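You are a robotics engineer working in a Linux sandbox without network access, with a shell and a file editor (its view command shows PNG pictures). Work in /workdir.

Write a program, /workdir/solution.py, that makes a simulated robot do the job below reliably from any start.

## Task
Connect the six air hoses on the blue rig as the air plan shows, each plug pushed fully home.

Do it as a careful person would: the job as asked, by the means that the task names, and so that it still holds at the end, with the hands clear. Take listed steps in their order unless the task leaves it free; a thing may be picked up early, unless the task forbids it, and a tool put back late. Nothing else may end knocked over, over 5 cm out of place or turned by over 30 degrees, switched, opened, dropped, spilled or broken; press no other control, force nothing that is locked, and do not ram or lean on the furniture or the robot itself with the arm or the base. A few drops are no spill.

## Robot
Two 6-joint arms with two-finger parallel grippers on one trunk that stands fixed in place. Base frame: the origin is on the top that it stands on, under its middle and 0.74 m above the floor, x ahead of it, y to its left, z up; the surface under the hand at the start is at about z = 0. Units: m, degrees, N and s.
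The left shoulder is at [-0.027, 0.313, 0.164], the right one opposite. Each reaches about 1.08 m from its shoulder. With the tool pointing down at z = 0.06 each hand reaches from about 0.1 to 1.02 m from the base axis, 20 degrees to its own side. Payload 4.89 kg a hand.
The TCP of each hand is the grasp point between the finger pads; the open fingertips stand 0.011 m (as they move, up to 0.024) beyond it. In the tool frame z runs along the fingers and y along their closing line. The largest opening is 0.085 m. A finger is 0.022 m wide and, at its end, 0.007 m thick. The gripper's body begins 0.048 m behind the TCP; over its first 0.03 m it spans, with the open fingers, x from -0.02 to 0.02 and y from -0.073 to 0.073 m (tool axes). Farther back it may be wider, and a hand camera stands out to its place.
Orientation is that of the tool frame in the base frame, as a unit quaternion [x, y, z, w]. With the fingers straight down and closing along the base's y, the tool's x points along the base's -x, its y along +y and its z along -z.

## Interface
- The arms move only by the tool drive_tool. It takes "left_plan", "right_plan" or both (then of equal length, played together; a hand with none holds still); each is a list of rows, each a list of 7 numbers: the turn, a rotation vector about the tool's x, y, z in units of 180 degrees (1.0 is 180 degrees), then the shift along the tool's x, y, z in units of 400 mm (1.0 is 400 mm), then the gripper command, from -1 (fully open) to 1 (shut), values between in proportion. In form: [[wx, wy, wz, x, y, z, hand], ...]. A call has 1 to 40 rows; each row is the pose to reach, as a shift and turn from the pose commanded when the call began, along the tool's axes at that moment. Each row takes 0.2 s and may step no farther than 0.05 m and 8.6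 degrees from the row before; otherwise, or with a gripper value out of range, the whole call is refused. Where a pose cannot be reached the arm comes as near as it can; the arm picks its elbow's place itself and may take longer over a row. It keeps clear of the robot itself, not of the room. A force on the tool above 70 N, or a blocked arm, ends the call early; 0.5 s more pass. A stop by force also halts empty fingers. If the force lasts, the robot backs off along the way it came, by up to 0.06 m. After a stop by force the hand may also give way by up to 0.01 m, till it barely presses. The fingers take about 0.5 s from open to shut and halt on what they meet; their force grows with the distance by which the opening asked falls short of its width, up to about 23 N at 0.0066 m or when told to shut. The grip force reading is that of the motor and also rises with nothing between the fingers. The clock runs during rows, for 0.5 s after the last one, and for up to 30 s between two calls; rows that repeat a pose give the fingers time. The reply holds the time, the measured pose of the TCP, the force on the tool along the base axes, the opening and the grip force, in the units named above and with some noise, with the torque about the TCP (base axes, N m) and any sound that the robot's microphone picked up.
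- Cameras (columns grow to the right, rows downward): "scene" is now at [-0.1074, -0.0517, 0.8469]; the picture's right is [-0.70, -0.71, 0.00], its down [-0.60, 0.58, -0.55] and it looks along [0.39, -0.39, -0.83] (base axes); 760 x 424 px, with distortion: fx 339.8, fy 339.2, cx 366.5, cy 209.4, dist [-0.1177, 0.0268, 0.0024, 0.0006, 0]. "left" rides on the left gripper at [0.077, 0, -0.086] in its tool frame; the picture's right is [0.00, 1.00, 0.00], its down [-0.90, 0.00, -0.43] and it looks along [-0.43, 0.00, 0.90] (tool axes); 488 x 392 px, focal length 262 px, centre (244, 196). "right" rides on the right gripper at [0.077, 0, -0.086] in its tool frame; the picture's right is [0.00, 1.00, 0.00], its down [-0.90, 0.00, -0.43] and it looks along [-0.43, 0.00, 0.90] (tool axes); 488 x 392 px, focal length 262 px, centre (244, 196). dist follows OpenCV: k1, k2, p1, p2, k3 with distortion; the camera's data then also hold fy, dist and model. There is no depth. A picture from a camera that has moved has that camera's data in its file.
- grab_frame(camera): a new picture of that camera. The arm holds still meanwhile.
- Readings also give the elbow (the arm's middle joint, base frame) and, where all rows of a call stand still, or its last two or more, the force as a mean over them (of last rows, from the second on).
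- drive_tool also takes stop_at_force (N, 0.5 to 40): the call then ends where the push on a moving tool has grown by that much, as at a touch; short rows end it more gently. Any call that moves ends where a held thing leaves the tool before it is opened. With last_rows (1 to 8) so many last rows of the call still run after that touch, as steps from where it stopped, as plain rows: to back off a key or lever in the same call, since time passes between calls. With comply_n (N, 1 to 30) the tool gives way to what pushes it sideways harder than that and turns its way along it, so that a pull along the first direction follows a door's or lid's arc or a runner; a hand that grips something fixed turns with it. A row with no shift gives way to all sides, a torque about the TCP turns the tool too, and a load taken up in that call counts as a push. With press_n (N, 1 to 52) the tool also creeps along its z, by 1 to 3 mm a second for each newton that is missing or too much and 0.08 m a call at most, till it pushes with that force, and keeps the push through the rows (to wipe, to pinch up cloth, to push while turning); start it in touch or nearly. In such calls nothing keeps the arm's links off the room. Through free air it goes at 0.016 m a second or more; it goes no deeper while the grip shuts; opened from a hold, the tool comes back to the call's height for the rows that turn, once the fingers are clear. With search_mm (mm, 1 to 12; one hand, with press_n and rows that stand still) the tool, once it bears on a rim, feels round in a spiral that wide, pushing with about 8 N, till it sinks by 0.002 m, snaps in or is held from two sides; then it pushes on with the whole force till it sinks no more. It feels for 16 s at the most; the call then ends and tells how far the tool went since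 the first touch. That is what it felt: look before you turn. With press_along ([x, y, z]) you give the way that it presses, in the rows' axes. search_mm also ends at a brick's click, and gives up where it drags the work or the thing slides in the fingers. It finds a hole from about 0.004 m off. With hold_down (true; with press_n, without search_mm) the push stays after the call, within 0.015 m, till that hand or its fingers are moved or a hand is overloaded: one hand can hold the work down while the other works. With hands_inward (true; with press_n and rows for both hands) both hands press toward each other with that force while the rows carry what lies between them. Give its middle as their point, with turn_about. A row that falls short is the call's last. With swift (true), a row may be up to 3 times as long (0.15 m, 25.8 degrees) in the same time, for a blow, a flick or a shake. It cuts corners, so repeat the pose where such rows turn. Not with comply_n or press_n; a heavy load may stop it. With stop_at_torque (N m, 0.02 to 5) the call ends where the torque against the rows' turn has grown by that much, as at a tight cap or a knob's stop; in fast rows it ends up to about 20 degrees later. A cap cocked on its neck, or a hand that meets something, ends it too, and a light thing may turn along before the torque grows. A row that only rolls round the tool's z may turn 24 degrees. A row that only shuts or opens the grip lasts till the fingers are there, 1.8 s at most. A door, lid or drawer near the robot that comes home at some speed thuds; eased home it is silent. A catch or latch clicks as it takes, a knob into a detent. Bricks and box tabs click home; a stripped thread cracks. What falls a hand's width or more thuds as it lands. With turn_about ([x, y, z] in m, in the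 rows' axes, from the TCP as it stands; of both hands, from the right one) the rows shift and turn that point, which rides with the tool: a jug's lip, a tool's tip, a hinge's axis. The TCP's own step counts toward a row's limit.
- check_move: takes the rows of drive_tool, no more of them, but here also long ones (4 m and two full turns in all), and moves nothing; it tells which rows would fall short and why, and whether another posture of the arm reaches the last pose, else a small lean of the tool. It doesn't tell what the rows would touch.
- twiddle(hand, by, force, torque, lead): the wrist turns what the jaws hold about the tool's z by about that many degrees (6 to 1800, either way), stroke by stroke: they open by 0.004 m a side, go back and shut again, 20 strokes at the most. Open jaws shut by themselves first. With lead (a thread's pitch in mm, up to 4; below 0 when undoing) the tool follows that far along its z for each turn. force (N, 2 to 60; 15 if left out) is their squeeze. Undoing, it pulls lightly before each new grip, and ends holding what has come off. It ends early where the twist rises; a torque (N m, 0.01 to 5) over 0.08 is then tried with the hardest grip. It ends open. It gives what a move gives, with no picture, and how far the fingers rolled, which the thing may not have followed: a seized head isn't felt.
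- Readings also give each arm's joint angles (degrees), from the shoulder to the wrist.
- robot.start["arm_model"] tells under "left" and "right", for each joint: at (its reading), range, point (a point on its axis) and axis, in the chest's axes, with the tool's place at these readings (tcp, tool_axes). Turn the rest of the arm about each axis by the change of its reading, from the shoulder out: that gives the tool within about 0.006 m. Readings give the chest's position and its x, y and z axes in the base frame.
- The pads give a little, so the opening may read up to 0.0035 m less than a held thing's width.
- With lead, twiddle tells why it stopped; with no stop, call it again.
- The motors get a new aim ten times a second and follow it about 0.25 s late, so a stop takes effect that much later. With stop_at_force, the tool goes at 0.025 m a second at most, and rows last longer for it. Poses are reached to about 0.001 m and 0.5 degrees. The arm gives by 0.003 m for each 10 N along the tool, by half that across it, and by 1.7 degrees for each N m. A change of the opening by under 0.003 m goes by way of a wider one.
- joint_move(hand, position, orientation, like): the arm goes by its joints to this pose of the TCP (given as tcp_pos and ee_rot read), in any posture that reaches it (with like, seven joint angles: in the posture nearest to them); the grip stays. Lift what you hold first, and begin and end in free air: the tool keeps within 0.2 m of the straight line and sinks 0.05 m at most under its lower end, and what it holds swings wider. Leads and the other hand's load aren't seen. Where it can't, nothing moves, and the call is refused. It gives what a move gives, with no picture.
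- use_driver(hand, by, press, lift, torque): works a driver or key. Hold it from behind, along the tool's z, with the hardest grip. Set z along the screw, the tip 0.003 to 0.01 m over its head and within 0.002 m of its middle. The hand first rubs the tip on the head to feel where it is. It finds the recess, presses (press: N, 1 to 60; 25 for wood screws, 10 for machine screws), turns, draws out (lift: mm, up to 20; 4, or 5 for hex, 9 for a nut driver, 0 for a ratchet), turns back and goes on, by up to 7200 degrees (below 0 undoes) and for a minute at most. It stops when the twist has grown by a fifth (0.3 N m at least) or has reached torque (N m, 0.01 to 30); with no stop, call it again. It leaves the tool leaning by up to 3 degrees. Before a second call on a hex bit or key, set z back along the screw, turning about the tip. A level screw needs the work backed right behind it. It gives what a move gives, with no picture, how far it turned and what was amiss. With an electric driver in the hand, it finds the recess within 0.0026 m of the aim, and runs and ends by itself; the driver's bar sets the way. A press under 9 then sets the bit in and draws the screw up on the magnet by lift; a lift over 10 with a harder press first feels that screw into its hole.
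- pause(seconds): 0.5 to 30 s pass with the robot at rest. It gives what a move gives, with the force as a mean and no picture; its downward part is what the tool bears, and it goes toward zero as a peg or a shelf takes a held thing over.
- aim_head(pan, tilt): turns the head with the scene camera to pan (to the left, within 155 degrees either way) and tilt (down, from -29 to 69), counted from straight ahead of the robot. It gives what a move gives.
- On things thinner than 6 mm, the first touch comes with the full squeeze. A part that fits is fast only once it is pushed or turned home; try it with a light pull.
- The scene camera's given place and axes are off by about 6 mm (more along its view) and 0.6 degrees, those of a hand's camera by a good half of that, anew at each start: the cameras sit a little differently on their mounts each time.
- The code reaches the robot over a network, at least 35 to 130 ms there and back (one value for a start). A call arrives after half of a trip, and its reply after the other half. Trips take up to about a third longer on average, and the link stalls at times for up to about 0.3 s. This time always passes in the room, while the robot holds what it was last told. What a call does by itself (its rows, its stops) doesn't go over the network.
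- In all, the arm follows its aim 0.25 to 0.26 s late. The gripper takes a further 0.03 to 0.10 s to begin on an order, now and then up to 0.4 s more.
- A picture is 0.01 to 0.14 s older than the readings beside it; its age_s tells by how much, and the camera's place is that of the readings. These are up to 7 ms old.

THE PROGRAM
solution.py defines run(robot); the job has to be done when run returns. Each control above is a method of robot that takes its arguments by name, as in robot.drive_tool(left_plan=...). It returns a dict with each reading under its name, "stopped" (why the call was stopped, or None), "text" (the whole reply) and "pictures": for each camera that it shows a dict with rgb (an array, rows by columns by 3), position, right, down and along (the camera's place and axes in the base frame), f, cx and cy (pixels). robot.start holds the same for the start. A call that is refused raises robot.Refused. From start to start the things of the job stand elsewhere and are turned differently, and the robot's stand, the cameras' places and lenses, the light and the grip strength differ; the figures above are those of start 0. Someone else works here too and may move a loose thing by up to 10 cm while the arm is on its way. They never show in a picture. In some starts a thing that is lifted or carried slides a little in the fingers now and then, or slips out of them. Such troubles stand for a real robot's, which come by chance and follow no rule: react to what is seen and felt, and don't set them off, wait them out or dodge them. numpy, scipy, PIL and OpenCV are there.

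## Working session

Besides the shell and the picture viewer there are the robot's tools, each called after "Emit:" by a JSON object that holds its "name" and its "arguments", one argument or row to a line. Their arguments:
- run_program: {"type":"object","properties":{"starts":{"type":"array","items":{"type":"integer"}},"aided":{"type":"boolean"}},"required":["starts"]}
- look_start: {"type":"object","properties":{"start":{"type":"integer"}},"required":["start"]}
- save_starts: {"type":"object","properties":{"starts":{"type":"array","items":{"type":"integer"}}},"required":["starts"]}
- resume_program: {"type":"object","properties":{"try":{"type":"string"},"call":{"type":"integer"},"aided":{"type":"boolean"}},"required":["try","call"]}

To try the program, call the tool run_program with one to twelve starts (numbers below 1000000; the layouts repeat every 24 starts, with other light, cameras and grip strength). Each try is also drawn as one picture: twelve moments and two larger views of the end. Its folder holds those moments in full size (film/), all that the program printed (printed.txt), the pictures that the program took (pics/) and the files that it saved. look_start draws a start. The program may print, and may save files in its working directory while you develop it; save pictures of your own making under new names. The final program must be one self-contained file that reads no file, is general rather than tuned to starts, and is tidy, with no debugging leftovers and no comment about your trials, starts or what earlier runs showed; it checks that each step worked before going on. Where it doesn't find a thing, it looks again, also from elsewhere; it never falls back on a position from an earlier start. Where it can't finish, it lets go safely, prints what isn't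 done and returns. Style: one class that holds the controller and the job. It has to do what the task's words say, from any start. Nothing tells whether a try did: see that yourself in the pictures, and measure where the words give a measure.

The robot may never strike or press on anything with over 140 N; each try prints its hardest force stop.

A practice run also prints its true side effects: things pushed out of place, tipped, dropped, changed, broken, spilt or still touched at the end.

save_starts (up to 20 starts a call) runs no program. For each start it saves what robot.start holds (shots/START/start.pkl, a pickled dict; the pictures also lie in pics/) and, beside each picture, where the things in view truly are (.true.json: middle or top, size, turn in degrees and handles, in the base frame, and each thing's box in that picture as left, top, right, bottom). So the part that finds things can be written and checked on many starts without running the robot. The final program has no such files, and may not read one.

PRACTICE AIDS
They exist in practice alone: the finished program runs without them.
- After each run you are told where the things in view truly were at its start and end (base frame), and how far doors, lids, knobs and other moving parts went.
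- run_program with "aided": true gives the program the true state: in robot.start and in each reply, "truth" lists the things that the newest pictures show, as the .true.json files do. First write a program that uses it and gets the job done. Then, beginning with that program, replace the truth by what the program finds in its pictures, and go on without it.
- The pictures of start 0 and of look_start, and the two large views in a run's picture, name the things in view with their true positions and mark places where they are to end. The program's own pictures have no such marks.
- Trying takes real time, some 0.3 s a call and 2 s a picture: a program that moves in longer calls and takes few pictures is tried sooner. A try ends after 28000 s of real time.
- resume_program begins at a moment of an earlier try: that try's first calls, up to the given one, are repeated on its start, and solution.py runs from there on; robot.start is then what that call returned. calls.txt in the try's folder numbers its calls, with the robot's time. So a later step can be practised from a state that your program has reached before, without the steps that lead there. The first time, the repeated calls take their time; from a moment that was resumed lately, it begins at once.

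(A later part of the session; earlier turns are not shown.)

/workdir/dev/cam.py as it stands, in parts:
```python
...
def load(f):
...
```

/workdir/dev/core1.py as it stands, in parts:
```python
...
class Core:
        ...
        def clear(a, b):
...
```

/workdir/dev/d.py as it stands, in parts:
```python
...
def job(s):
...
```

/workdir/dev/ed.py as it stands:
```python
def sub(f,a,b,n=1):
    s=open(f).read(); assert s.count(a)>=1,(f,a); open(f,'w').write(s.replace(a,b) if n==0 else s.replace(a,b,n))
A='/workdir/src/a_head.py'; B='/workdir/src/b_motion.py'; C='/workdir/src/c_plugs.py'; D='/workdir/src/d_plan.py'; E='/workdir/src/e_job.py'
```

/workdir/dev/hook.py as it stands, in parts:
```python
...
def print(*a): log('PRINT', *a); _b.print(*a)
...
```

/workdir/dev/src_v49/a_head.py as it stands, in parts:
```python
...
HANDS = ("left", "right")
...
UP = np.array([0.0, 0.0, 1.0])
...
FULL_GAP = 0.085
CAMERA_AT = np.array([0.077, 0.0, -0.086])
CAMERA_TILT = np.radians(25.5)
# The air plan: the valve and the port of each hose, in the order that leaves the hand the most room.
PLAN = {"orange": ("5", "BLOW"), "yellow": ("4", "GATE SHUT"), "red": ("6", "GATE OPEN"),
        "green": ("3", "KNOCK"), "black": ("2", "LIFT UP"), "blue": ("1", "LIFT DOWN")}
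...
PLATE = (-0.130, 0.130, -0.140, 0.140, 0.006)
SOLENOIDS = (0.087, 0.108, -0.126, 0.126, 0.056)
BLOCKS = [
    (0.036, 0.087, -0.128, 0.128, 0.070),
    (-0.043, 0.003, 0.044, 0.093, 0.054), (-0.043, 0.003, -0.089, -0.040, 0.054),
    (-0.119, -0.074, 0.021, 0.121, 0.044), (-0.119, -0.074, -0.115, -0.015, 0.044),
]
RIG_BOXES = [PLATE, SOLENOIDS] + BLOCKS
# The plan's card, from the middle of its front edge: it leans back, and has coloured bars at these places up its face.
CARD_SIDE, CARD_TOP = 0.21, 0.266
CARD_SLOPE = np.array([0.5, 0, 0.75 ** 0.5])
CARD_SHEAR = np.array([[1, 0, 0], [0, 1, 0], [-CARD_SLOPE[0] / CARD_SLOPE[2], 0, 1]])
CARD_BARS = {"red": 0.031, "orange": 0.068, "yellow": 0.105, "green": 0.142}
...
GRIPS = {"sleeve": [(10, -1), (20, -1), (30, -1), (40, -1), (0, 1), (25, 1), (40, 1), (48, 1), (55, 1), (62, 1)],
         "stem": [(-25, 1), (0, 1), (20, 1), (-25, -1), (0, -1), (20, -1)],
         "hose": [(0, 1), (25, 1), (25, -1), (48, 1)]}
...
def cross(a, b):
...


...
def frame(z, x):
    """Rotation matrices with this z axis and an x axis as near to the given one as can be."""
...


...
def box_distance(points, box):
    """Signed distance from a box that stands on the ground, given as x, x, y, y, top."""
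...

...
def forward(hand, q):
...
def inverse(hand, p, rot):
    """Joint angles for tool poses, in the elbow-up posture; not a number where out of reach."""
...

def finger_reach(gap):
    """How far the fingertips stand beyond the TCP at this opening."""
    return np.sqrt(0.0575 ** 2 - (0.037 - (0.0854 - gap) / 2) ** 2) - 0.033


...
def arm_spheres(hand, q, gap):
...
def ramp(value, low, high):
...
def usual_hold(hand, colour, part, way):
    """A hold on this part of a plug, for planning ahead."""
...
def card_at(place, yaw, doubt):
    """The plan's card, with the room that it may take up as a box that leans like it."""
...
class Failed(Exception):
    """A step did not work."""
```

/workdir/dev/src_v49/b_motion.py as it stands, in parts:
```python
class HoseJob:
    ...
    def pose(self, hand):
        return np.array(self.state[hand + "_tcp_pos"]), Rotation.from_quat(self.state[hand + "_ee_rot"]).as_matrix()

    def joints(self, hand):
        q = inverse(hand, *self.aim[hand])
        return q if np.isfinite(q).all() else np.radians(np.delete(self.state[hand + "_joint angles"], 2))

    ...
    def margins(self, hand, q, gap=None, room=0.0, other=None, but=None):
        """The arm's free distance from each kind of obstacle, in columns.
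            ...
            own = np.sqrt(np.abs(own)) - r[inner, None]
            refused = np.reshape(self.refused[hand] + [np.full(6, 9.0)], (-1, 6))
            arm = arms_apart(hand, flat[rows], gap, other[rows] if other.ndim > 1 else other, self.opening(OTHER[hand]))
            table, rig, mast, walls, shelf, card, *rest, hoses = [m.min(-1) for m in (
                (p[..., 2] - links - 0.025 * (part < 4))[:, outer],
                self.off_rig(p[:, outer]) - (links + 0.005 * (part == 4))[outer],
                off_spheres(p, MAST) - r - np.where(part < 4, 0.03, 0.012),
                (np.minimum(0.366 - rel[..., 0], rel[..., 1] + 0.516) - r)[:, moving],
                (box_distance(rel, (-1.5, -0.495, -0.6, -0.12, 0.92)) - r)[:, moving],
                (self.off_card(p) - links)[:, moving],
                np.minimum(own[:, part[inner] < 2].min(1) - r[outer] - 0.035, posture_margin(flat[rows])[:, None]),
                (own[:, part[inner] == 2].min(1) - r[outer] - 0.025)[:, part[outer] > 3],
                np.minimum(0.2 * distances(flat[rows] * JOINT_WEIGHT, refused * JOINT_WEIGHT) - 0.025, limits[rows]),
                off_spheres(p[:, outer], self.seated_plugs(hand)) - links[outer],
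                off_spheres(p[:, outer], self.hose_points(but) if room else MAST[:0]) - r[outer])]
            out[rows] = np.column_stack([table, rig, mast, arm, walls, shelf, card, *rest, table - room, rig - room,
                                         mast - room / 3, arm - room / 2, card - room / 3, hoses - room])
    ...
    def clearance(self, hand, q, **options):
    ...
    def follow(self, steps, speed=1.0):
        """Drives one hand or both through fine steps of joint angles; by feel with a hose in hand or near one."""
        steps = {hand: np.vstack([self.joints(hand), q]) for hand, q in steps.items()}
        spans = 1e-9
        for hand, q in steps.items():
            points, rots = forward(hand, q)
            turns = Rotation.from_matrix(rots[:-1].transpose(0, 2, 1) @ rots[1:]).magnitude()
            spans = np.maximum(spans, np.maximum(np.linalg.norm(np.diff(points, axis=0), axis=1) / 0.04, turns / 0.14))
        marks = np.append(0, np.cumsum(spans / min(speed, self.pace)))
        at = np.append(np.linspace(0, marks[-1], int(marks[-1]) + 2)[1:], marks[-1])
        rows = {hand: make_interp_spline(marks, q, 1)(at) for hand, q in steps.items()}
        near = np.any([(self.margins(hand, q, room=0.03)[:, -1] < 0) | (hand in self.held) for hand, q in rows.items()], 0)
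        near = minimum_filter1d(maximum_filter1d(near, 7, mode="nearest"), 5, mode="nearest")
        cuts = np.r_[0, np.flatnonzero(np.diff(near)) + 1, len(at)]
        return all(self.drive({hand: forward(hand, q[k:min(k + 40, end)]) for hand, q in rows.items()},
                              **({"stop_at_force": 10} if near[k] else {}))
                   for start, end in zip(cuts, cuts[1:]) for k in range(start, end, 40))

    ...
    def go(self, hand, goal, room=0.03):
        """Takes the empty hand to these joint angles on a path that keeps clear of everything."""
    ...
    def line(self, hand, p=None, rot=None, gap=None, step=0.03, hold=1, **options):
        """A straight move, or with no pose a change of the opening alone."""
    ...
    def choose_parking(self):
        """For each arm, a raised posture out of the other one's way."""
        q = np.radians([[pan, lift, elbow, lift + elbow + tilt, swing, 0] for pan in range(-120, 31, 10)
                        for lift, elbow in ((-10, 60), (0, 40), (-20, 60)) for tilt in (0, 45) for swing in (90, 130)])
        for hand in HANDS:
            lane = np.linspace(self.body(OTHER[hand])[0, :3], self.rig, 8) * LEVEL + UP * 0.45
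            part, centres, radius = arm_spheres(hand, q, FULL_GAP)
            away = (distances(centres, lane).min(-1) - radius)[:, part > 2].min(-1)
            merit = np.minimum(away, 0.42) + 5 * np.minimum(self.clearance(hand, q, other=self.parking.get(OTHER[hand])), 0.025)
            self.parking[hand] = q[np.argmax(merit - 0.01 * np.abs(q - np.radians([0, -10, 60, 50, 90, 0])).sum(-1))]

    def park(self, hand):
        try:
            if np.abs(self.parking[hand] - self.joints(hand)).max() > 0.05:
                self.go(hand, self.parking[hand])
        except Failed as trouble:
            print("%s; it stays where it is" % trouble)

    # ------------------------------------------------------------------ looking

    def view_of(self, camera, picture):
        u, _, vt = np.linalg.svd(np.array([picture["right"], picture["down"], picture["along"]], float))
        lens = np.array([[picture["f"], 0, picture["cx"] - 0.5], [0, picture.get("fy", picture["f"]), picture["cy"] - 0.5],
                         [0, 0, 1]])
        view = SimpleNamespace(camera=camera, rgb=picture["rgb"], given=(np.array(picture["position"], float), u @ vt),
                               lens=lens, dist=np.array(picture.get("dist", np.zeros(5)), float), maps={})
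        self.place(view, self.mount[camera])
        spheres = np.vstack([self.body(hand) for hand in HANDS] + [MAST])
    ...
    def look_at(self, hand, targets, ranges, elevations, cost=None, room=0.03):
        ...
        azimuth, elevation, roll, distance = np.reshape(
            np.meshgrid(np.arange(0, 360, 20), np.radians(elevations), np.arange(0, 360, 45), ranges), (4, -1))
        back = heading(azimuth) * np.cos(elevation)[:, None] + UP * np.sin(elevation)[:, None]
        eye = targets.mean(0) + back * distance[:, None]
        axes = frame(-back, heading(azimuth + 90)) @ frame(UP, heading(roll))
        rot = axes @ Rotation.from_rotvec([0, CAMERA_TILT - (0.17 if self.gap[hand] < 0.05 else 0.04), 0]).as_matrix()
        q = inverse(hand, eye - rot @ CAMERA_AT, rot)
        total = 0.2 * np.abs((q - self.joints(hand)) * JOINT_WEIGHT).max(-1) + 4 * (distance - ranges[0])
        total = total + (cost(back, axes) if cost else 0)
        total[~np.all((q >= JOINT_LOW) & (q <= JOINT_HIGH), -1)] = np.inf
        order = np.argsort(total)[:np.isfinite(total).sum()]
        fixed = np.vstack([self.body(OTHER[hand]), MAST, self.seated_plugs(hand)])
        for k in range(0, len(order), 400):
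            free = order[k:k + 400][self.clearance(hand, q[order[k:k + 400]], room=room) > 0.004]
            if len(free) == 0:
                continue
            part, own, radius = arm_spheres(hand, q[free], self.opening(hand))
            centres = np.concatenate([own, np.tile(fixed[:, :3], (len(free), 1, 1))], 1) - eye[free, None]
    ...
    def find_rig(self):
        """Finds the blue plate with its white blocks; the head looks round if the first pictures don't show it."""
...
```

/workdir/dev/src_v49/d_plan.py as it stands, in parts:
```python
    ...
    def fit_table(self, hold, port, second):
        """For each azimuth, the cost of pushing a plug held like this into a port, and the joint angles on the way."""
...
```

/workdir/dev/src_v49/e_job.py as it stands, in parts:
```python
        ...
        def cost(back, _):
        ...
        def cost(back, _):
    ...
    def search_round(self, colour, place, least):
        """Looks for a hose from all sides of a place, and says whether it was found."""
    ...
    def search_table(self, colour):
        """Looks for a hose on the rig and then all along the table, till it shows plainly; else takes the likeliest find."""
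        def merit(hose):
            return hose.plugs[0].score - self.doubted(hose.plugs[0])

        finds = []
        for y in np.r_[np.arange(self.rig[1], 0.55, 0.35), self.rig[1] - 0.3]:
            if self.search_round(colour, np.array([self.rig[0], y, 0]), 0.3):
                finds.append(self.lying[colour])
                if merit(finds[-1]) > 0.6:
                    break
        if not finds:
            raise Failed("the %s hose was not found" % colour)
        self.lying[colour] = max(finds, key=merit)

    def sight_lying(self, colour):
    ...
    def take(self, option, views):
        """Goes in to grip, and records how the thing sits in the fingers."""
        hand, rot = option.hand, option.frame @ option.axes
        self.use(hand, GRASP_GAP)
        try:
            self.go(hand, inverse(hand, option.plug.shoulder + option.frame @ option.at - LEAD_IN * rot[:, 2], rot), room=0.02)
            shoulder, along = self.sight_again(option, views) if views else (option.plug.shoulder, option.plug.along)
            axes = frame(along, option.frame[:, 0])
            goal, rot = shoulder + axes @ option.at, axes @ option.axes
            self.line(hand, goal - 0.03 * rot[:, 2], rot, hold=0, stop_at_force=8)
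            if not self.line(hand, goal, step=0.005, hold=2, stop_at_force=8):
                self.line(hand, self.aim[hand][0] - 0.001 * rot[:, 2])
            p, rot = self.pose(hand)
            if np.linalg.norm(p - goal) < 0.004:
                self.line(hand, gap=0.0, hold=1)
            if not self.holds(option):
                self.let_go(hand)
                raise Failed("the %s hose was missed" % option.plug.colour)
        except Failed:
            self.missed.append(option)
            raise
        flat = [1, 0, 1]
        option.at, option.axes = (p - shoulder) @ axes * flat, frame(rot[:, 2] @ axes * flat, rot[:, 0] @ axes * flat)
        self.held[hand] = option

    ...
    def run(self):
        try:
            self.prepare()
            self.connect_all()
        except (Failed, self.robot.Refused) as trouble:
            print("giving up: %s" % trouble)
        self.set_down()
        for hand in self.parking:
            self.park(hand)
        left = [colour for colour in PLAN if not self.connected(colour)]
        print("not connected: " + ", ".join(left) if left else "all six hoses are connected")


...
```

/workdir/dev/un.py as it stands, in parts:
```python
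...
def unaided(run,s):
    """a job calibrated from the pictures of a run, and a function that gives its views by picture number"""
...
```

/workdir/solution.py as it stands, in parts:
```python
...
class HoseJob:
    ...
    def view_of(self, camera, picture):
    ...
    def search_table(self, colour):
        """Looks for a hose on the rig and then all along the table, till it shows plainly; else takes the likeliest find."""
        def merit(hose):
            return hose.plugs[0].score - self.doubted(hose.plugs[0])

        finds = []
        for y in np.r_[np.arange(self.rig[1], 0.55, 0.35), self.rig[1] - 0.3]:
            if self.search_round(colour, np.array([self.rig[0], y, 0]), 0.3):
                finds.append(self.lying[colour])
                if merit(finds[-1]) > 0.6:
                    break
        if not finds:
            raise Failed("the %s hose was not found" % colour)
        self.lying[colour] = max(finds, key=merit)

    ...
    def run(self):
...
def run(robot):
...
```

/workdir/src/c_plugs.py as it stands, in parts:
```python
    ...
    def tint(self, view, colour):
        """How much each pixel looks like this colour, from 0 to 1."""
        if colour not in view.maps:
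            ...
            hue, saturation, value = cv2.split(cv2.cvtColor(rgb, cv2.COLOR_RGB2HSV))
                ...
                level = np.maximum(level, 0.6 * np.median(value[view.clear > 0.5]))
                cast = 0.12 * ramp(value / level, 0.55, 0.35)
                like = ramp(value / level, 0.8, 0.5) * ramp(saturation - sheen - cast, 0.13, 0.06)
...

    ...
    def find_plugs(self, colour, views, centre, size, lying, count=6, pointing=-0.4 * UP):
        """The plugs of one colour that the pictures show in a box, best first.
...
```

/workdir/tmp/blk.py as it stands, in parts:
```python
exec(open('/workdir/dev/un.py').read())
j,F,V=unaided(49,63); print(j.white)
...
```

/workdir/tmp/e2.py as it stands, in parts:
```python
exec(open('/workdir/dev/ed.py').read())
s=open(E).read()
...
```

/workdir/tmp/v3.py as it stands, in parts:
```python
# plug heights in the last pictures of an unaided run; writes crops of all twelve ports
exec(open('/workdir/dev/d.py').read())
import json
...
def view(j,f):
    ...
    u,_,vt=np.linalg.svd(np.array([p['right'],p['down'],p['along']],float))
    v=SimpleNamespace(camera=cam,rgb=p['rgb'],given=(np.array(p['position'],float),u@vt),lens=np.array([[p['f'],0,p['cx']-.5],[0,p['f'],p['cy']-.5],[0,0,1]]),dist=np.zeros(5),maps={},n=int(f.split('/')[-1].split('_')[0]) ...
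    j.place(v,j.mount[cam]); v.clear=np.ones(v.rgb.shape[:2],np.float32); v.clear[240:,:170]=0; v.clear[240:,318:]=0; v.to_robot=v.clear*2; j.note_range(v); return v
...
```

View /workdir/tmp/m.png

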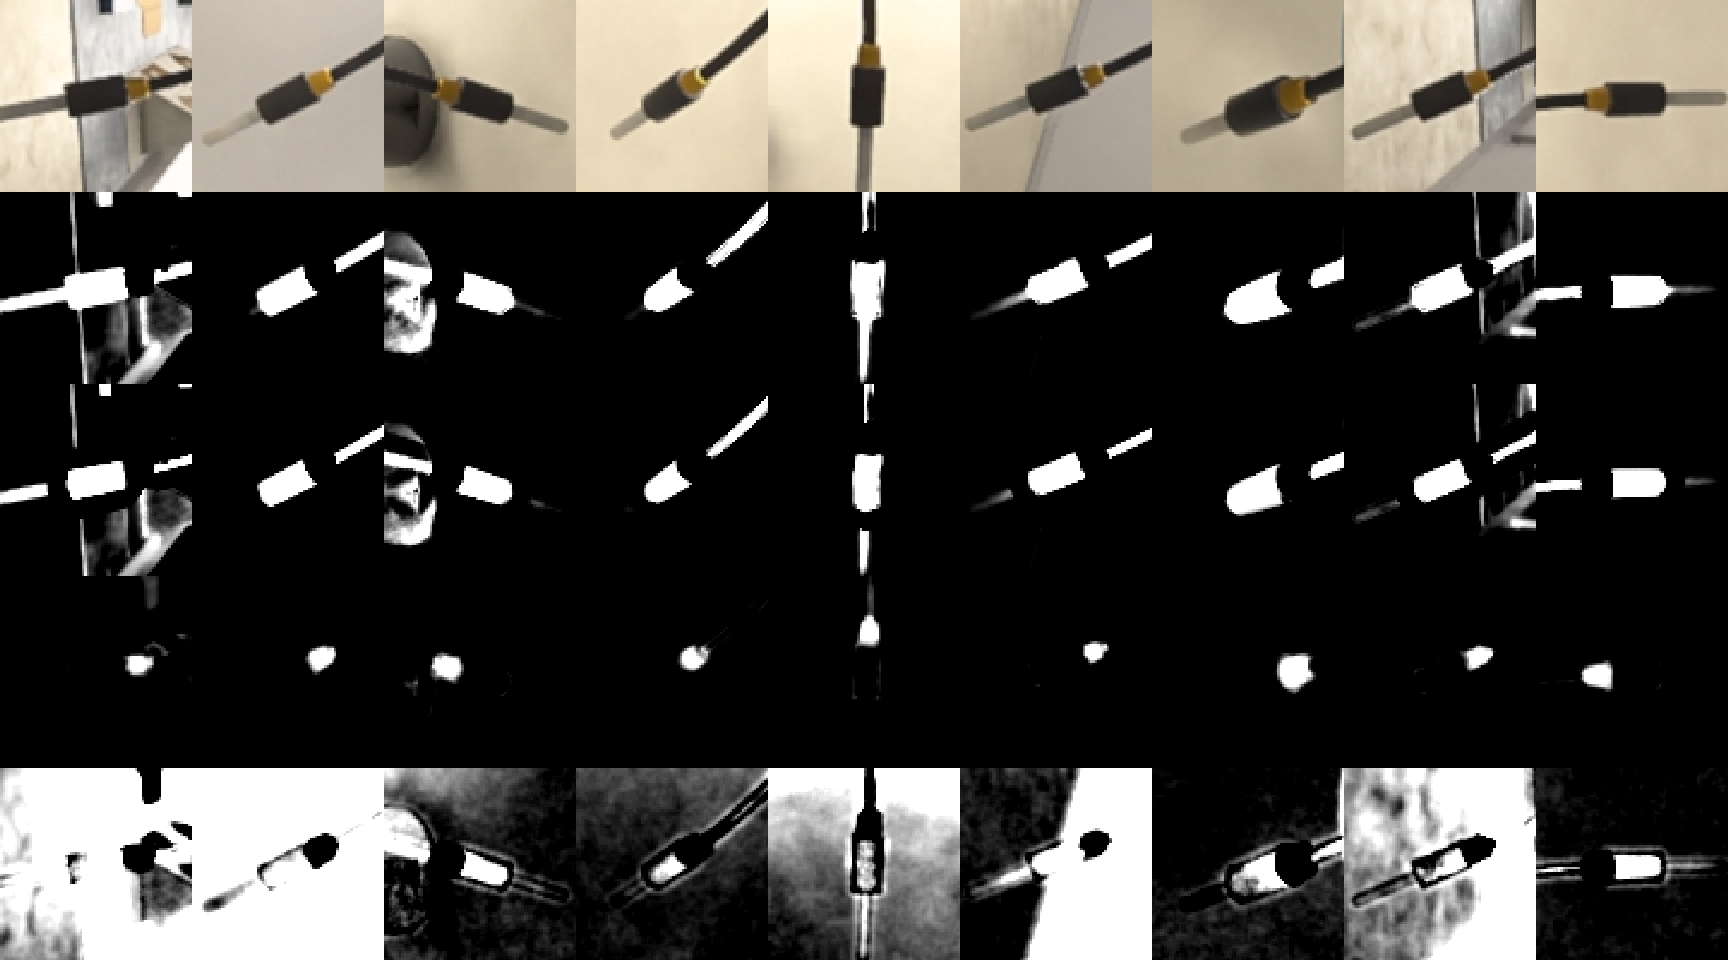

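```bash
cd /workdir && python3 - <<'EOF'
exec(open('/workdir/dev/ed.py').read())
sub(A,'''RIG_BOXES = [PLATE, SOLENOIDS] + BLOCKS
''','''RIG_BOXES = [PLATE, SOLENOIDS] + BLOCKS
# The room that the fitted hoses take up, and the shelf with a margin round it.
HOSE_ZONE = (-0.11, 0.09, -0.13, 0.13, 0.17)
SHELF = (-1.5, -0.483, -0.6, -0.108, 2.0)
''')
sub(B,'''box_distance(rel, (-1.5, -0.495, -0.6, -0.12, 0.92))''','''box_distance(rel, SHELF)''')
sub(B,'''            spans = np.maximum(spans, np.maximum(np.linalg.norm(np.diff(points, axis=0), axis=1) / 0.04, turns / 0.14))
''','''            shifts, swings = np.linalg.norm(np.diff(points, axis=0), axis=1), np.abs(np.diff(q[:, :3], axis=0)).max(-1)
            spans = np.maximum(spans, np.max([shifts / 0.04, turns / 0.14, swings / 0.1], 0))
''')
sub(B,'''        q = np.radians([[pan, lift, elbow, lift + elbow + tilt, swing, 0] for pan in range(-120, 31, 10)
                        for lift, elbow in ((-10, 60), (0, 40), (-20, 60)) for tilt in (0, 45) for swing in (90, 130)])
        for hand in HANDS:''','''        q = raised_postures(range(-120, 31, 10))
        for hand in HANDS:''')
sub(B,'''    # ------------------------------------------------------------------ looking
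''','''    def stand_clear(self, hand):
        """Takes an arm to a raised posture in which none of its links is near the hoses."""
        q = raised_postures(range(-120, 91, 10))
        part, centres, radius = arm_spheres(hand, q, FULL_GAP)
        away = (box_distance(centres - self.rig, HOSE_ZONE) - radius)[:, part > 0].min(-1)
        merit = np.minimum(away, 0.11) + 5 * np.minimum(self.clearance(hand, q), 0.025) - 0.003 * np.abs(q - self.joints(hand)).sum(-1)
        for k in np.argsort(-merit)[:12:3]:
            with suppress(Failed, self.robot.Refused):
                return self.go(hand, q[k])
        print("the %s arm could not stand clear" % hand)

    # ------------------------------------------------------------------ looking
''')
sub(A,'''def finger_reach(gap):''','''def raised_postures(pans):
    return np.radians([[pan, lift, elbow, lift + elbow + tilt, swing, 0] for pan in pans
                       for lift, elbow in ((-10, 60), (0, 40), (-20, 60)) for tilt in (0, 45) for swing in (90, 130)])


def finger_reach(gap):''')
sub(E,'''        for hand in self.parking:
            self.park(hand)
''','''        for hand in sorted(self.parking, key=lambda hand: hand != self.working):
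            self.stand_clear(hand)
''')
sub(E,'''        for y in np.r_[np.arange(self.rig[1], 0.55, 0.35), self.rig[1] - 0.3]:
            if self.search_round(colour, np.array([self.rig[0], y, 0]), 0.3):
''','''        for x, y in [(0, y) for y in np.arange(0, 0.55 - self.rig[1], 0.35)] + [(0, -0.3), (0.22, -0.3), (0.22, 0.3)]:
            if self.search_round(colour, self.rig + (x, y, 0), 0.3):
''')
sub(E,'''        if not finds:
            raise Failed("the %s hose was not found" % colour)
''','''        if not finds:
            self.failures[colour] += 5
            raise Failed("the %s hose was not found" % colour)
''')
sub(E,'''            self.line(hand, gap=0.0, hold=1)
        return snapped
''','''            self.line(hand, gap=0.0, hold=1)
        if snapped and self.state["stopped"]:
            # The hand gives way after a stop by force, and may draw the plug back with it.
            self.line(hand, self.aim[hand][0] - 0.003 * UP, step=0.002)
        return snapped
''')
EOF
cat > tmp/reg.py <<'EOF'
exec(open('/workdir/dev/un.py').read())
new=HoseJob.tint
src=open('/workdir/src/c_plugs.py').read().replace('cast = 0.12','cast = 0.0'); ns=dict(globals()); exec('class O:\n'+src,ns); old=ns['O'].tint
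for s in map(int,sys.argv[1:]):
    j,F,V=unaided(49,s)
    tr=[]
    for f in glob.glob(f'shots/{s%24}/pics/*.true.json'):
        d=json.load(open(f)); d=d if isinstance(d,list) else d.get('things',d)
        tr+=[np.array(t.get('centre',t.get('middle'))) for t in d if t['name']=='black hose plug']
    ks=[k for k in sorted(F)][8:26]; out=[]
    for fn in (old,new):
        HoseJob.tint=fn; vs=[V(k) for k in ks]
        ps=j.find_plugs('black',vs,j.rig+(-0.04,0.04,0.007),(0.36,0.57,0),True)
        out.append(' '.join('%.2f/%.1f'%(p.score,1000*min([np.linalg.norm((p.shoulder-t)[:2]) for t in tr]+[0.999])) for p in ps[:4]))
    print(s,' || '.join(out),flush=True)
EOF
(timeout 400 python3 tmp/reg.py 60 61 62 63 64 65 > tmp/r1.txt 2>&1 &); timeout 400 python3 tmp/reg.py 66 67 68 69 70 71; sleep 5; cat tmp/r1.txt
```

```text
66 0.90/1.5 0.89/1.4 || 0.96/1.3 0.92/1.2
67 0.79/3.3 0.65/3.1 || 0.98/3.1 0.93/3.0
68 0.68/3.1 0.68/4.3 || 0.86/4.2 0.84/3.1
69 0.83/1.2 0.65/3.1 || 0.94/0.9 0.83/2.3
70 0.75/2.0 0.55/2.3 0.36/735.7 || 0.90/2.5 0.69/1.9 0.37/735.8
71 0.82/1.7 0.61/2.5 || 0.99/2.3 0.95/2.0
60 0.83/1.2 0.73/1.9 || 0.97/1.2 0.92/1.9
61 0.80/2.7 0.71/3.4 0.52/53.5 || 0.76/3.1 0.68/2.1 0.63/53.3
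62 0.64/2.5 0.49/3.5 || 0.70/2.3 0.65/2.6
63 0.85/1.5 0.68/2.2 || 0.94/1.3 0.84/2.0
64 0.76/2.8 0.73/2.9 || 0.97/2.4 0.97/2.5
65 0.58/2.8 0.48/1.2 || 0.79/2.8 0.72/1.9
```

```bash
cd /workdir && cat > tmp/mot.py <<'EOF'
exec(open('/workdir/dev/d.py').read())
import json
NEW=SHELF; OLD=(-1.5,-0.495,-0.6,-0.12,0.92)
class Refused(Exception): pass
def fake(j):
    st=dict(j.state); st['text']=''; st['stopped']=None; j.robot.Refused=Refused; j.worst=1; j.rows=0
    def drive_tool(**k):
        for h in HANDS:
            if h+'_plan' in k:
                p0,r0=j.aim[h]; pl=np.array(k[h+'_plan']); P=np.vstack([p0,p0+0.4*pl[:,3:6]@r0.T]); Rr=Rotation.from_matrix(np.concatenate([r0[None],r0@Rotation.from_rotvec(pl[:,:3]*np.pi).as_matrix()]))
                from scipy.spatial.transform import Slerp
                t=np.arange(0,len(P)-1,0.25); Pi=make_interp_spline(np.arange(len(P)),P,1)(t); q=inverse(h,Pi,Slerp(np.arange(len(P)),Rr)(t).as_matrix())
                part,c,r=arm_spheres(h,q,0.03); j.worst=min(j.worst,np.nanmin(box_distance(c-j.rig,OLD)-r)) if np.isfinite(q).all() else -1; j.rows+=len(pl)
                st[h+'_tcp_pos']=P[-1].tolist(); st[h+'_ee_rot']=Rr[-1].as_quat().tolist(); st[h+'_joint angles']=np.insert(np.degrees(inverse(h,P[-1],Rr[-1].as_matrix())),2,0).tolist()
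        return st
    j.robot.drive_tool=drive_tool
    def put(h,q):
        p,r=forward(h,q); j.aim[h]=(p,r); st[h+'_tcp_pos']=p.tolist(); st[h+'_ee_rot']=Rotation.from_matrix(r).as_quat().tolist(); st[h+'_joint angles']=np.insert(np.degrees(q),2,0).tolist(); j.state=st
    return put
for s in map(int,sys.argv[1:]):
    j=job(s); j.find_rig(); j.card=card_at(j.rig+(0.135,0,0),0.0,0.004); put=fake(j); j.choose_parking()
    for h in HANDS: put(h,j.parking[h])
    cnt=[]
    for SHELF in (OLD,NEW):
        j.plans.clear()
        cnt.append([sum(np.isfinite(j.fit_table(usual_hold(h,'red','sleeve',g),n,False)[0]).sum() for g in GRIPS['sleeve'] for n in ('1','6','GATE SHUT','LIFT UP')) for h in HANDS])
    print(s,j.rig[:2],'park',[np.degrees(j.parking[h]).round() for h in HANDS],'fits',np.array(cnt).tolist())
    t=time.time()
    for h in HANDS:
        j.stand_clear(h); part,P,r=arm_spheres(h,j.joints(h),FULL_GAP)
        print('   end',h,np.degrees(j.joints(h)).round(),'hose %.3f clear %.3f'%((box_distance(P-j.rig,HOSE_ZONE)-r)[part>0].min(),j.clearance(h,j.joints(h))),'%.0fs'%(time.time()-t),flush=True)
    if s==14:
        for h in HANDS: put(h,j.parking[h])
        for q in ([22,-40,124,82,122,24],[55,-19,128,65,140,39],[3,-59,133,120,41,145],[63,-17,141,209,90,92],[144,-49,118,43,150,-61],[163,-19,117,41,139,-158],[97,-37,94,72,114,132],[73,-13,159,218,114,-40]):
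            put('right',np.radians(q)); j.worst=1; j.rows=0; t=time.time(); j.park('right'); print('   from',q,'worst %.3f rows %d %.0fs'%(j.worst,j.rows,time.time()-t),flush=True)
EOF
(timeout 300 python3 tmp/mot.py 0 1 4 8 9 12 23 > tmp/m1.txt 2>&1 &); timeout 300 python3 tmp/mot.py 14; cat tmp/m1.txt
```

```text
14 [ 0.355 -0.455] park [array([  0., -10.,  60.,  50.,  90.,   0.]), array([-100.,    0.,   40.,   40.,   90.,    0.])] fits [[151, 450], [151, 448]]
   end left [  0. -10.  60.  50.  90.   0.] hose 0.556 clear 0.086 0s
   end right [ 0.  0. 40. 40. 90.  0.] hose 0.123 clear 0.076 0s
   from [22, -40, 124, 82, 122, 24] worst 0.009 rows 23 0s
   from [55, -19, 128, 65, 140, 39] worst 0.042 rows 29 0s
   from [3, -59, 133, 120, 41, 145] worst 0.094 rows 25 0s
   from [63, -17, 141, 209, 90, 92] worst 0.045 rows 40 0s
no free way for the right arm; it stays where it is
   from [144, -49, 118, 43, 150, -61] worst 1.000 rows 0 4s
no free way for the right arm; it stays where it is
   from [163, -19, 117, 41, 139, -158] worst 1.000 rows 0 3s
no free way for the right arm; it stays where it is
   from [97, -37, 94, 72, 114, 132] worst 1.000 rows 0 4s
   from [73, -13, 159, 218, 114, -40] worst 0.049 rows 39 0s
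0 [ 0.35  -0.565] park [array([  0., -10.,  60.,  50.,  90.,   0.]), array([-90.,   0.,  40.,  85.,  90.,   0.])] fits [[55, 485], [55, 482]]
   end left [  0. -10.  60.  50.  90.   0.] hose 0.661 clear 0.086 0s
   end right [-20.   0.  40.  85.  90.  -0.] hose 0.112 clear 0.109 0s
1 [ 0.36 -0.36] park [array([  0., -10.,  60.,  50.,  90.,   0.]), array([-100.,  -10.,   60.,   50.,   90.,    0.])] fits [[227, 438], [227, 433]]
   end left [  0. -10.  60.  50.  90.   0.] hose 0.468 clear 0.086 0s
   end right [  0. -10.  60.  50.  90.   0.] hose 0.128 clear 0.067 0s
4 [ 0.25  -0.015] park [array([-20., -10.,  60.,  50.,  90.,   0.]), array([-10., -20.,  60.,  85.,  90.,   0.])] fits [[380, 319], [380, 317]]
   end left [-40. -10.  60.  50.  90.   0.] hose 0.124 clear 0.086 0s
   end right [ 20. -10.  60.  95.  90.   0.] hose 0.124 clear 0.043 0s
8 [ 0.305 -0.015] park [array([-30., -10.,  60.,  50.,  90.,   0.]), array([-10., -20.,  60.,  85.,  90.,   0.])] fits [[480, 392], [480, 388]]
   end left [-30. -10.  60.  50.  90.  -0.] hose 0.118 clear 0.086 0s
   end right [  0. -20.  60.  85.  90.   0.] hose 0.119 clear 0.031 0s
9 [ 0.265 -0.065] park [array([-20., -10.,  60.,  50.,  90.,   0.]), array([-20., -10.,  60.,  95.,  90.,   0.])] fits [[373, 367], [373, 366]]
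   end left [-20. -10.  60.  50.  90.  -0.] hose 0.152 clear 0.086 0s
   end right [ 30. -10.  60.  95.  90.   0.] hose 0.133 clear 0.075 0s
12 [ 0.21 -0.01] park [array([-20., -10.,  60.,  50.,  90.,   0.]), array([  0., -10.,  60.,  95.,  90.,   0.])] fits [[311, 243], [311, 241]]
   end left [-40. -10.  60.  50.  90.   0.] hose 0.119 clear 0.086 0s
   end right [30. -0. 40. 85. 90. -0.] hose 0.125 clear 0.061 0s
23 [ 0.265 -0.11 ] park [array([-10., -10.,  60.,  50.,  90.,   0.]), array([-30., -10.,  60.,  95.,  90.,   0.])] fits [[282, 371], [282, 366]]
   end left [-10. -10.  60.  50.  90.  -0.] hose 0.195 clear 0.086 0s
   end right [ 30. -10.  60.  95.  90.   0.] hose 0.110 clear 0.075 0s
```

```bash
cd /workdir && cat > tmp/mot2.py <<'EOF'
src=open('/workdir/tmp/mot.py').read().split("for s in map")[0]; exec(src)
j=job(14); j.find_rig(); j.card=card_at(j.rig+(0.135,0,0),0.0,0.004); put=fake(j); j.choose_parking()
for h in HANDS: put(h,j.parking[h])
for q in ([144,-49,118,43,150,-61],[163,-19,117,41,139,-158],[97,-37,94,72,114,132],[109,-17,131,74,152,134],[140,-3,103,38,129,113],[99,-46,135,98,136,-28],[115,-16,125,61,148,142]):
    q=np.radians(q); print(np.degrees(q).round(), j.margins('right',q)[:11].round(3))
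    for goal in (j.parking['right'],np.radians([0,-10,60,50,90,0]),np.radians([60,-10,60,50,90,0])):
        put('right',q); j.worst=1; t=time.time()
        try: j.go('right',goal); r='ok'
        except Failed: r='FAIL'
        print('    ',np.degrees(goal).round(),r,'%.3f %.0fs'%(j.worst,time.time()-t),flush=True)
# how often big pans are used
import collections
H=collections.Counter()
for f in glob.glob('runs/04[69]_start*/pics/*t.json'):
    h='left' if 'left' in f else 'right'
    p=json.load(open(f)); ax=np.array([p['right'],p['down'],p['along']]); c,s=np.cos(CAMERA_TILT),np.sin(CAMERA_TILT)
    z=c*ax[2]-s*ax[1]; rot=frame(z,np.cross(ax[0],z)); q=np.degrees(inverse(h,np.array(p['position'])-rot@CAMERA_AT,rot))
    if np.isfinite(q[0]): H[h,int(q[0]//20*20)]+=1
print(sorted(H.items()))
EOF
timeout 300 python3 tmp/mot2.py; sed -n 345,440p src/d_plan.py
```

```text
[144. -49. 118.  43. 150. -61.] [0.416 0.408 0.231 0.457 0.175 0.036 0.33  0.017 0.008 0.209 0.945]
     [-100.    0.   40.   40.   90.    0.] FAIL 1.000 4s
     [  0. -10.  60.  50.  90.   0.] ok 0.019 2s
     [ 60. -10.  60.  50.  90.   0.] FAIL 1.000 3s
[ 163.  -19.  117.   41.  139. -158.] [0.297 0.402 0.235 0.47  0.3   0.043 0.389 0.021 0.034 0.035 0.945]
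     [-100.    0.   40.   40.   90.    0.] ok 0.017 1s
     [  0. -10.  60.  50.  90.   0.] FAIL 1.000 3s
     [ 60. -10.  60.  50.  90.   0.] ok 0.023 2s
[ 97. -37.  94.  72. 114. 132.] [0.497 0.53  0.047 0.323 0.216 0.003 0.42  0.055 0.082 0.628 0.945]
     [-100.    0.   40.   40.   90.    0.] FAIL 1.000 4s
     [  0. -10.  60.  50.  90.   0.] FAIL 1.000 3s
     [ 60. -10.  60.  50.  90.   0.] ok 0.015 2s
[109. -17. 131.  74. 152. 134.] [0.196 0.29  0.062 0.282 0.321 0.02  0.418 0.024 0.042 0.175 0.945]
     [-100.    0.   40.   40.   90.    0.] FAIL 1.000 4s
     [  0. -10.  60.  50.  90.   0.] ok 0.015 1s
     [ 60. -10.  60.  50.  90.   0.] FAIL 1.000 3s
[140.  -3. 103.  38. 129. 113.] [0.3   0.454 0.115 0.332 0.356 0.03  0.404 0.05  0.043 0.436 0.945]
     [-100.    0.   40.   40.   90.    0.] FAIL 1.000 4s
     [  0. -10.  60.  50.  90.   0.] FAIL 1.000 4s
     [ 60. -10.  60.  50.  90.   0.] ok 0.021 2s
[ 99. -46. 135.  98. 136. -28.] [0.273 0.314 0.135 0.371 0.163 0.018 0.419 0.016 0.014 0.436 0.945]
     [-100.    0.   40.   40.   90.    0.] FAIL 1.000 4s
     [  0. -10.  60.  50.  90.   0.] FAIL 1.000 3s
     [ 60. -10.  60.  50.  90.   0.] FAIL 1.000 3s
[115. -16. 125.  61. 148. 142.] [0.22  0.32  0.073 0.308 0.317 0.029 0.416 0.036 0.039 0.244 0.945]
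     [-100.    0.   40.   40.   90.    0.] ok 0.018 3s
     [  0. -10.  60.  50.  90.   0.] FAIL 1.000 3s
     [ 60. -10.  60.  50.  90.   0.] ok 0.022 2s
[(('left', -120), 1), (('left', -100), 4), (('left', -80), 10), (('left', -60), 37), (('left', -40), 71), (('left', -20), 73), (('left', 0), 218), (('left', 20), 394), (('left', 40), 503), (('left', 60), 190), (('left', 80), 21), (('left', 100), 10), (('left', 120), 15), (('left', 140), 7), (('right', -140), 5), (('right', -120), 16), (('right', -100), 115), (('right', -80), 188), (('right', -60), 202), (('right', -40), 281), (('right', -20), 290), (('right', 0), 382), (('right', 20), 501), (('right', 40), 328), (('right', 60), 196), (('right', 80), 7), (('right', 100), 9), (('right', 120), 1), (('right', 140), 1), (('right', 160), 1)]
    # ------------------------------------------------------------------ carrying

    def load_margins(self, hold, q, hanging):
        """The free distance of a held plug, and of one that hangs from it, from solid things and from other hoses."""
        shoulder, axes = self.held_pose(hold, q)
        load, width = [shoulder + t * axes[..., 2] for t in (-0.01, 0.012, 0.028)], [0.008] * 3
        if hanging:
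            far = hanging_from(hold, shoulder, axes)[0] - STEM[1] * UP
            load, width = load + [shoulder + t * (far - shoulder) for t in (0.5, 0.75, 1)], width + [0.04] * 3
        load = np.stack(load, -2)
        fixed = np.vstack([self.seated_plugs(hold.hand), MAST] + [self.body(hand)[:4] for hand in HANDS]
                          + [self.body(hand) for hand in HANDS if hand not in self.held])
        solid = np.min([self.off_rig(load), self.off_card(load), load[..., 2], off_spheres(load, fixed)], 0)
        return (solid - width).min(-1), (off_spheres(load, self.hose_points(hold.plug.colour)) - width).min(-1)

    def hose_margin(self, moves):
        """For holds with rows of joint angles: how far their hose is from winding round a hand."""
        plug = moves[0][0].plug
        ends = [(shoulder, axes[..., 2]) for shoulder, axes in self.home(plug.colour) + [self.held_pose(*move) for move in moves]]
        ends += [hanging_from(moves[0][0], *self.held_pose(*moves[0]))]
        curve, margins = hose_curve(*ends[0], *ends[1])[:, 4:-4:2, None], []
        for hold, q in moves:
            part, centres, radius = arm_spheres(hold.hand, q, WIDTHS["sleeve"])
            margins += [(np.linalg.norm(curve - centres[:, None, part > 2], axis=-1) - radius[part > 2]).min((1, 2)),
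                        -0.05 * (link_axes(q)[:, 5, 2] - 0.4)]
        return np.min(margins, 0)

    def carry_margins(self, steps, room):
        """The margins of the arms that hold a hose, of its plugs, and of its length, for rows of their joint angles."""
        moves = [(self.held[hand], q) for hand, q in steps.items()]
        hanging = len(self.free_ports(moves[0][0].plug.colour)) > len(moves)
        columns = [HOSE_LENGTH - 0.025 - self.strain(moves)[0], self.hose_margin(moves) if room else np.ones(len(moves[0][1]))]
        for hold, q in moves:
            solid, soft = self.load_margins(hold, q, hanging)
            columns += [self.margins(hold.hand, q, room=room, other=steps.get(OTHER[hold.hand]), but=hold.plug.colour),
                        solid, soft if room else solid]
        return np.column_stack(columns)

    def lifting(self, hold, q):
        """Steps that raise a plug from these joint angles till it, or one that hangs from it, is clear; None if none do."""
        hand, (shoulder, _), (p, rot) = hold.hand, self.held_pose(hold, q), forward(hold.hand, q)
        outward = unit((p - self.body(hand)[0, :3]) * LEVEL)
        drifts = [heading(180) * 0.45] * int(self.off_card(shoulder) < 0.15) + [0 * outward, 0.2 * outward, -0.3 * outward]
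        heights = (0.118, 0.105, shoulder[2] + 0.01) if self.home(hold.plug.colour) else (0.32, 0.22, 0.13, 0.05)
        for height, drift in product(heights, drifts):
            rise = height - shoulder[2]
            if rise < 0.009:
                return q[None]
            steps = inverse(hand, p + np.linspace(0.008 * UP, rise * (UP + drift), 20), rot[None])
            free = self.clearance(hand, steps, gap=WIDTHS["sleeve"], other=self.parking[OTHER[hand]])
            if free.min() > -0.002 and np.abs(np.diff(steps, axis=0)).max() < 0.5:
                return steps
        return None

    def plan_carry(self, entries):
        """The first of these goals to which there is a way that doesn't wind the hose up, and the steps of that way."""
        for room, turns, count, most in ((0.015, 120, 3, 2.0), (0.003, 200, 5, 3.3), (0.0, 300, 8, np.inf)):
            for entry in entries[:count]:
                hands = list(entry[1])

                def parted(q):
                    return {hand: q[:, 6 * k:6 * k + 6] for k, hand in enumerate(hands)}

                start, goal = np.concatenate([self.joints(hand) for hand in hands]), np.concatenate(list(entry[1].values()))
                steps = self.route(start, goal, np.tile(JOINT_WEIGHT, len(hands)), lambda q: self.carry_margins(parted(q), room), turns)
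                if steps is not None:
                    twist = self.twist + self.strain([(self.held[hand], q) for hand, q in parted(steps).items()])[1]
                    if abs(twist) < max(most, 4.2 * (len(hands) == 1), abs(self.twist)):
                        return entry, parted(steps), twist
        raise Failed("no way to carry the hose on")
```

```bash
cd /workdir && sed -n 27,47p src/d_plan.py && python3 - <<'EOF'
exec(open('/workdir/dev/ed.py').read())
sub(A,'''def raised_postures(pans):''','''def cornered(q):
    """From 0 to 1, how far an arm has swung round behind the mast, where it has little room to get out again."""
    return ramp(np.nan_to_num(np.degrees(q[..., 0])), 80, 100)


def raised_postures(pans):''')
sub(B,'''        total = total + (cost(back, axes) if cost else 0)
''','''        total = total + 4 * cornered(q) + (cost(back, axes) if cost else 0)
''')
EOF
```

```text
    def pose_costs(self, hand, points, rots, hoses, other=None):
        """For rows of poses that the hand passes through: how tight they are; infinite where one isn't possible.

        The other arm counts as parked unless its joint angles are given.
        """
        q = inverse(hand, points, rots)
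        fingertips = points[..., 2] + finger_reach(GRASP_GAP) * rots[..., 2, 2] - 0.012 * np.abs(rots[..., 2, 1])
        usable = ((q >= JOINT_LOW) & (q <= JOINT_HIGH)).all((-1, -2)) & (np.abs(np.diff(q, axis=-2)).max((-1, -2)) < 1)
        usable &= ((fingertips > 0) & (rots[..., 2, 2] < 0.3)).all(-1)
        q, out = q[usable], np.full(usable.shape, np.inf)
        if not usable.any():
            return out
        margins = self.margins(hand, q, GRASP_GAP, other=self.parking[OTHER[hand]] if other is None else other).min(-2)
        cost = 0.5 * ramp(margins[..., 2:9].min(-1), 0.025, 0) + 0.5 * ramp(np.abs(np.sin(q[..., 4])).min(-1), 0.55, 0.3)
        cost += 0.5 * ramp(np.minimum(q - JOINT_LOW, JOINT_HIGH - q).min((-1, -2)), 0.15, 0)
        cost += 0.4 * ramp(margins[..., [1, 10]].min(-1), 0.004, 0)
        free = margins.min(-1) >= 0
        cost[free] += self.brushing(hand, q[free], hoses)
        out[usable] = np.where(free, cost, np.inf)
        return out
```

```bash
cd /workdir && python3 - <<'EOF'
exec(open('/workdir/dev/ed.py').read())
sub(D,'''        cost += 0.4 * ramp(margins[..., [1, 10]].min(-1), 0.004, 0)
''','''        cost += 0.4 * ramp(margins[..., [1, 10]].min(-1), 0.004, 0) + 1.5 * cornered(q).max(-1)
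''')
sub(E,'''        """Looks for a hose on the rig and then all along the table, till it shows plainly; else takes the likeliest find."""''',
'''        """Looks for a hose on the rig, along the table and beside the card, till it shows plainly; else takes the best find."""''')
EOF
cat > tmp/mot3.py <<'EOF'
src=open('/workdir/tmp/mot.py').read().split("for s in map")[0]; exec(src)
for s in (14,12):
    j=job(s); j.find_rig(); j.card=card_at(j.rig+(0.135,0,0),0.0,0.004); put=fake(j); j.choose_parking()
    for h in HANDS: put(h,j.parking[h]); j.rig_fit[h]=np.r_[j.rig,0,0,0]
    def look(c):
        p,r=j.aim[c]; cs,sn=np.cos(CAMERA_TILT),np.sin(CAMERA_TILT)
        print('  look',c,np.degrees(j.joints(c)).round()[:3],end='')
        return j.view_of(c,dict(right=r@[0,1,0],down=r@[-cs,0,-sn],along=r@[-sn,0,cs],position=p+r@CAMERA_AT,f=262,cx=244,cy=196,rgb=np.full((392,488,3),180,np.uint8)))
    j.look=look; j.working='right'
    print([np.isfinite(j.fit_table(usual_hold(h,'red','sleeve',GRIPS['sleeve'][7]),'3',False)[0]).sum() for h in HANDS])
    if s==14:
        try: j.search_table('green')
        except Failed as e: print('\n',e,j.failures)
    j.prepare=j.connect_all=lambda:None; j.run(); print([np.degrees(j.joints(h)).round() for h in HANDS])
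EOF
timeout 280 python3 tmp/mot3.py; cat src/*.py > solution.py; python3 -c "import ast;ast.parse(open('solution.py').read());print('ok')"; awk 'length>140' solution.py | wc -l; cp -r src dev/src_v50
```

```text
[np.int64(10), np.int64(18)]
  look right [-50. -16. 110.]  look right [ 14. -27. 127.]  look right [-60.  -3. 107.]  look right [-16.  13.  89.]  look right [  7. -11. 109.]  look right [-25. -42. 134.]  look right [47. 21. 78.]  look right [ 66.   2. 106.]  look left [12.  2. 94.]  look left [ 47.   4. 102.]  look left [ 35. -62. 147.]  look left [-27.  -6. 110.]  look right [-69.  14.  80.]  look right [-35.  -8. 116.]  look right [-93.   1. 103.]  look right [-117.  -44.  135.]  look right [-63.   4. 100.]  look right [-86. -12. 131.]  look right [-69.  13.  91.]  look right [-51.  28.  64.]  look right [-2. 13. 85.]  look right [32. 36. 56.]  look right [ 50.  13. 104.]  look right [  7. -24. 139.]
 the green hose was not found {'orange': 0, 'yellow': 0, 'red': 0, 'green': 5, 'black': 0, 'blue': 0}
not connected: orange, yellow, red, green, black, blue
[array([  0., -10.,  60.,  50.,  90.,   0.]), array([ 10., -20.,  60.,  85.,  90.,   0.])]
[np.int64(22), np.int64(12)]
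not connected: orange, yellow, red, green, black, blue
[array([-40., -10.,  60.,  50.,  90.,   0.]), array([30., -0., 40., 85., 90., -0.])]
ok
1
```

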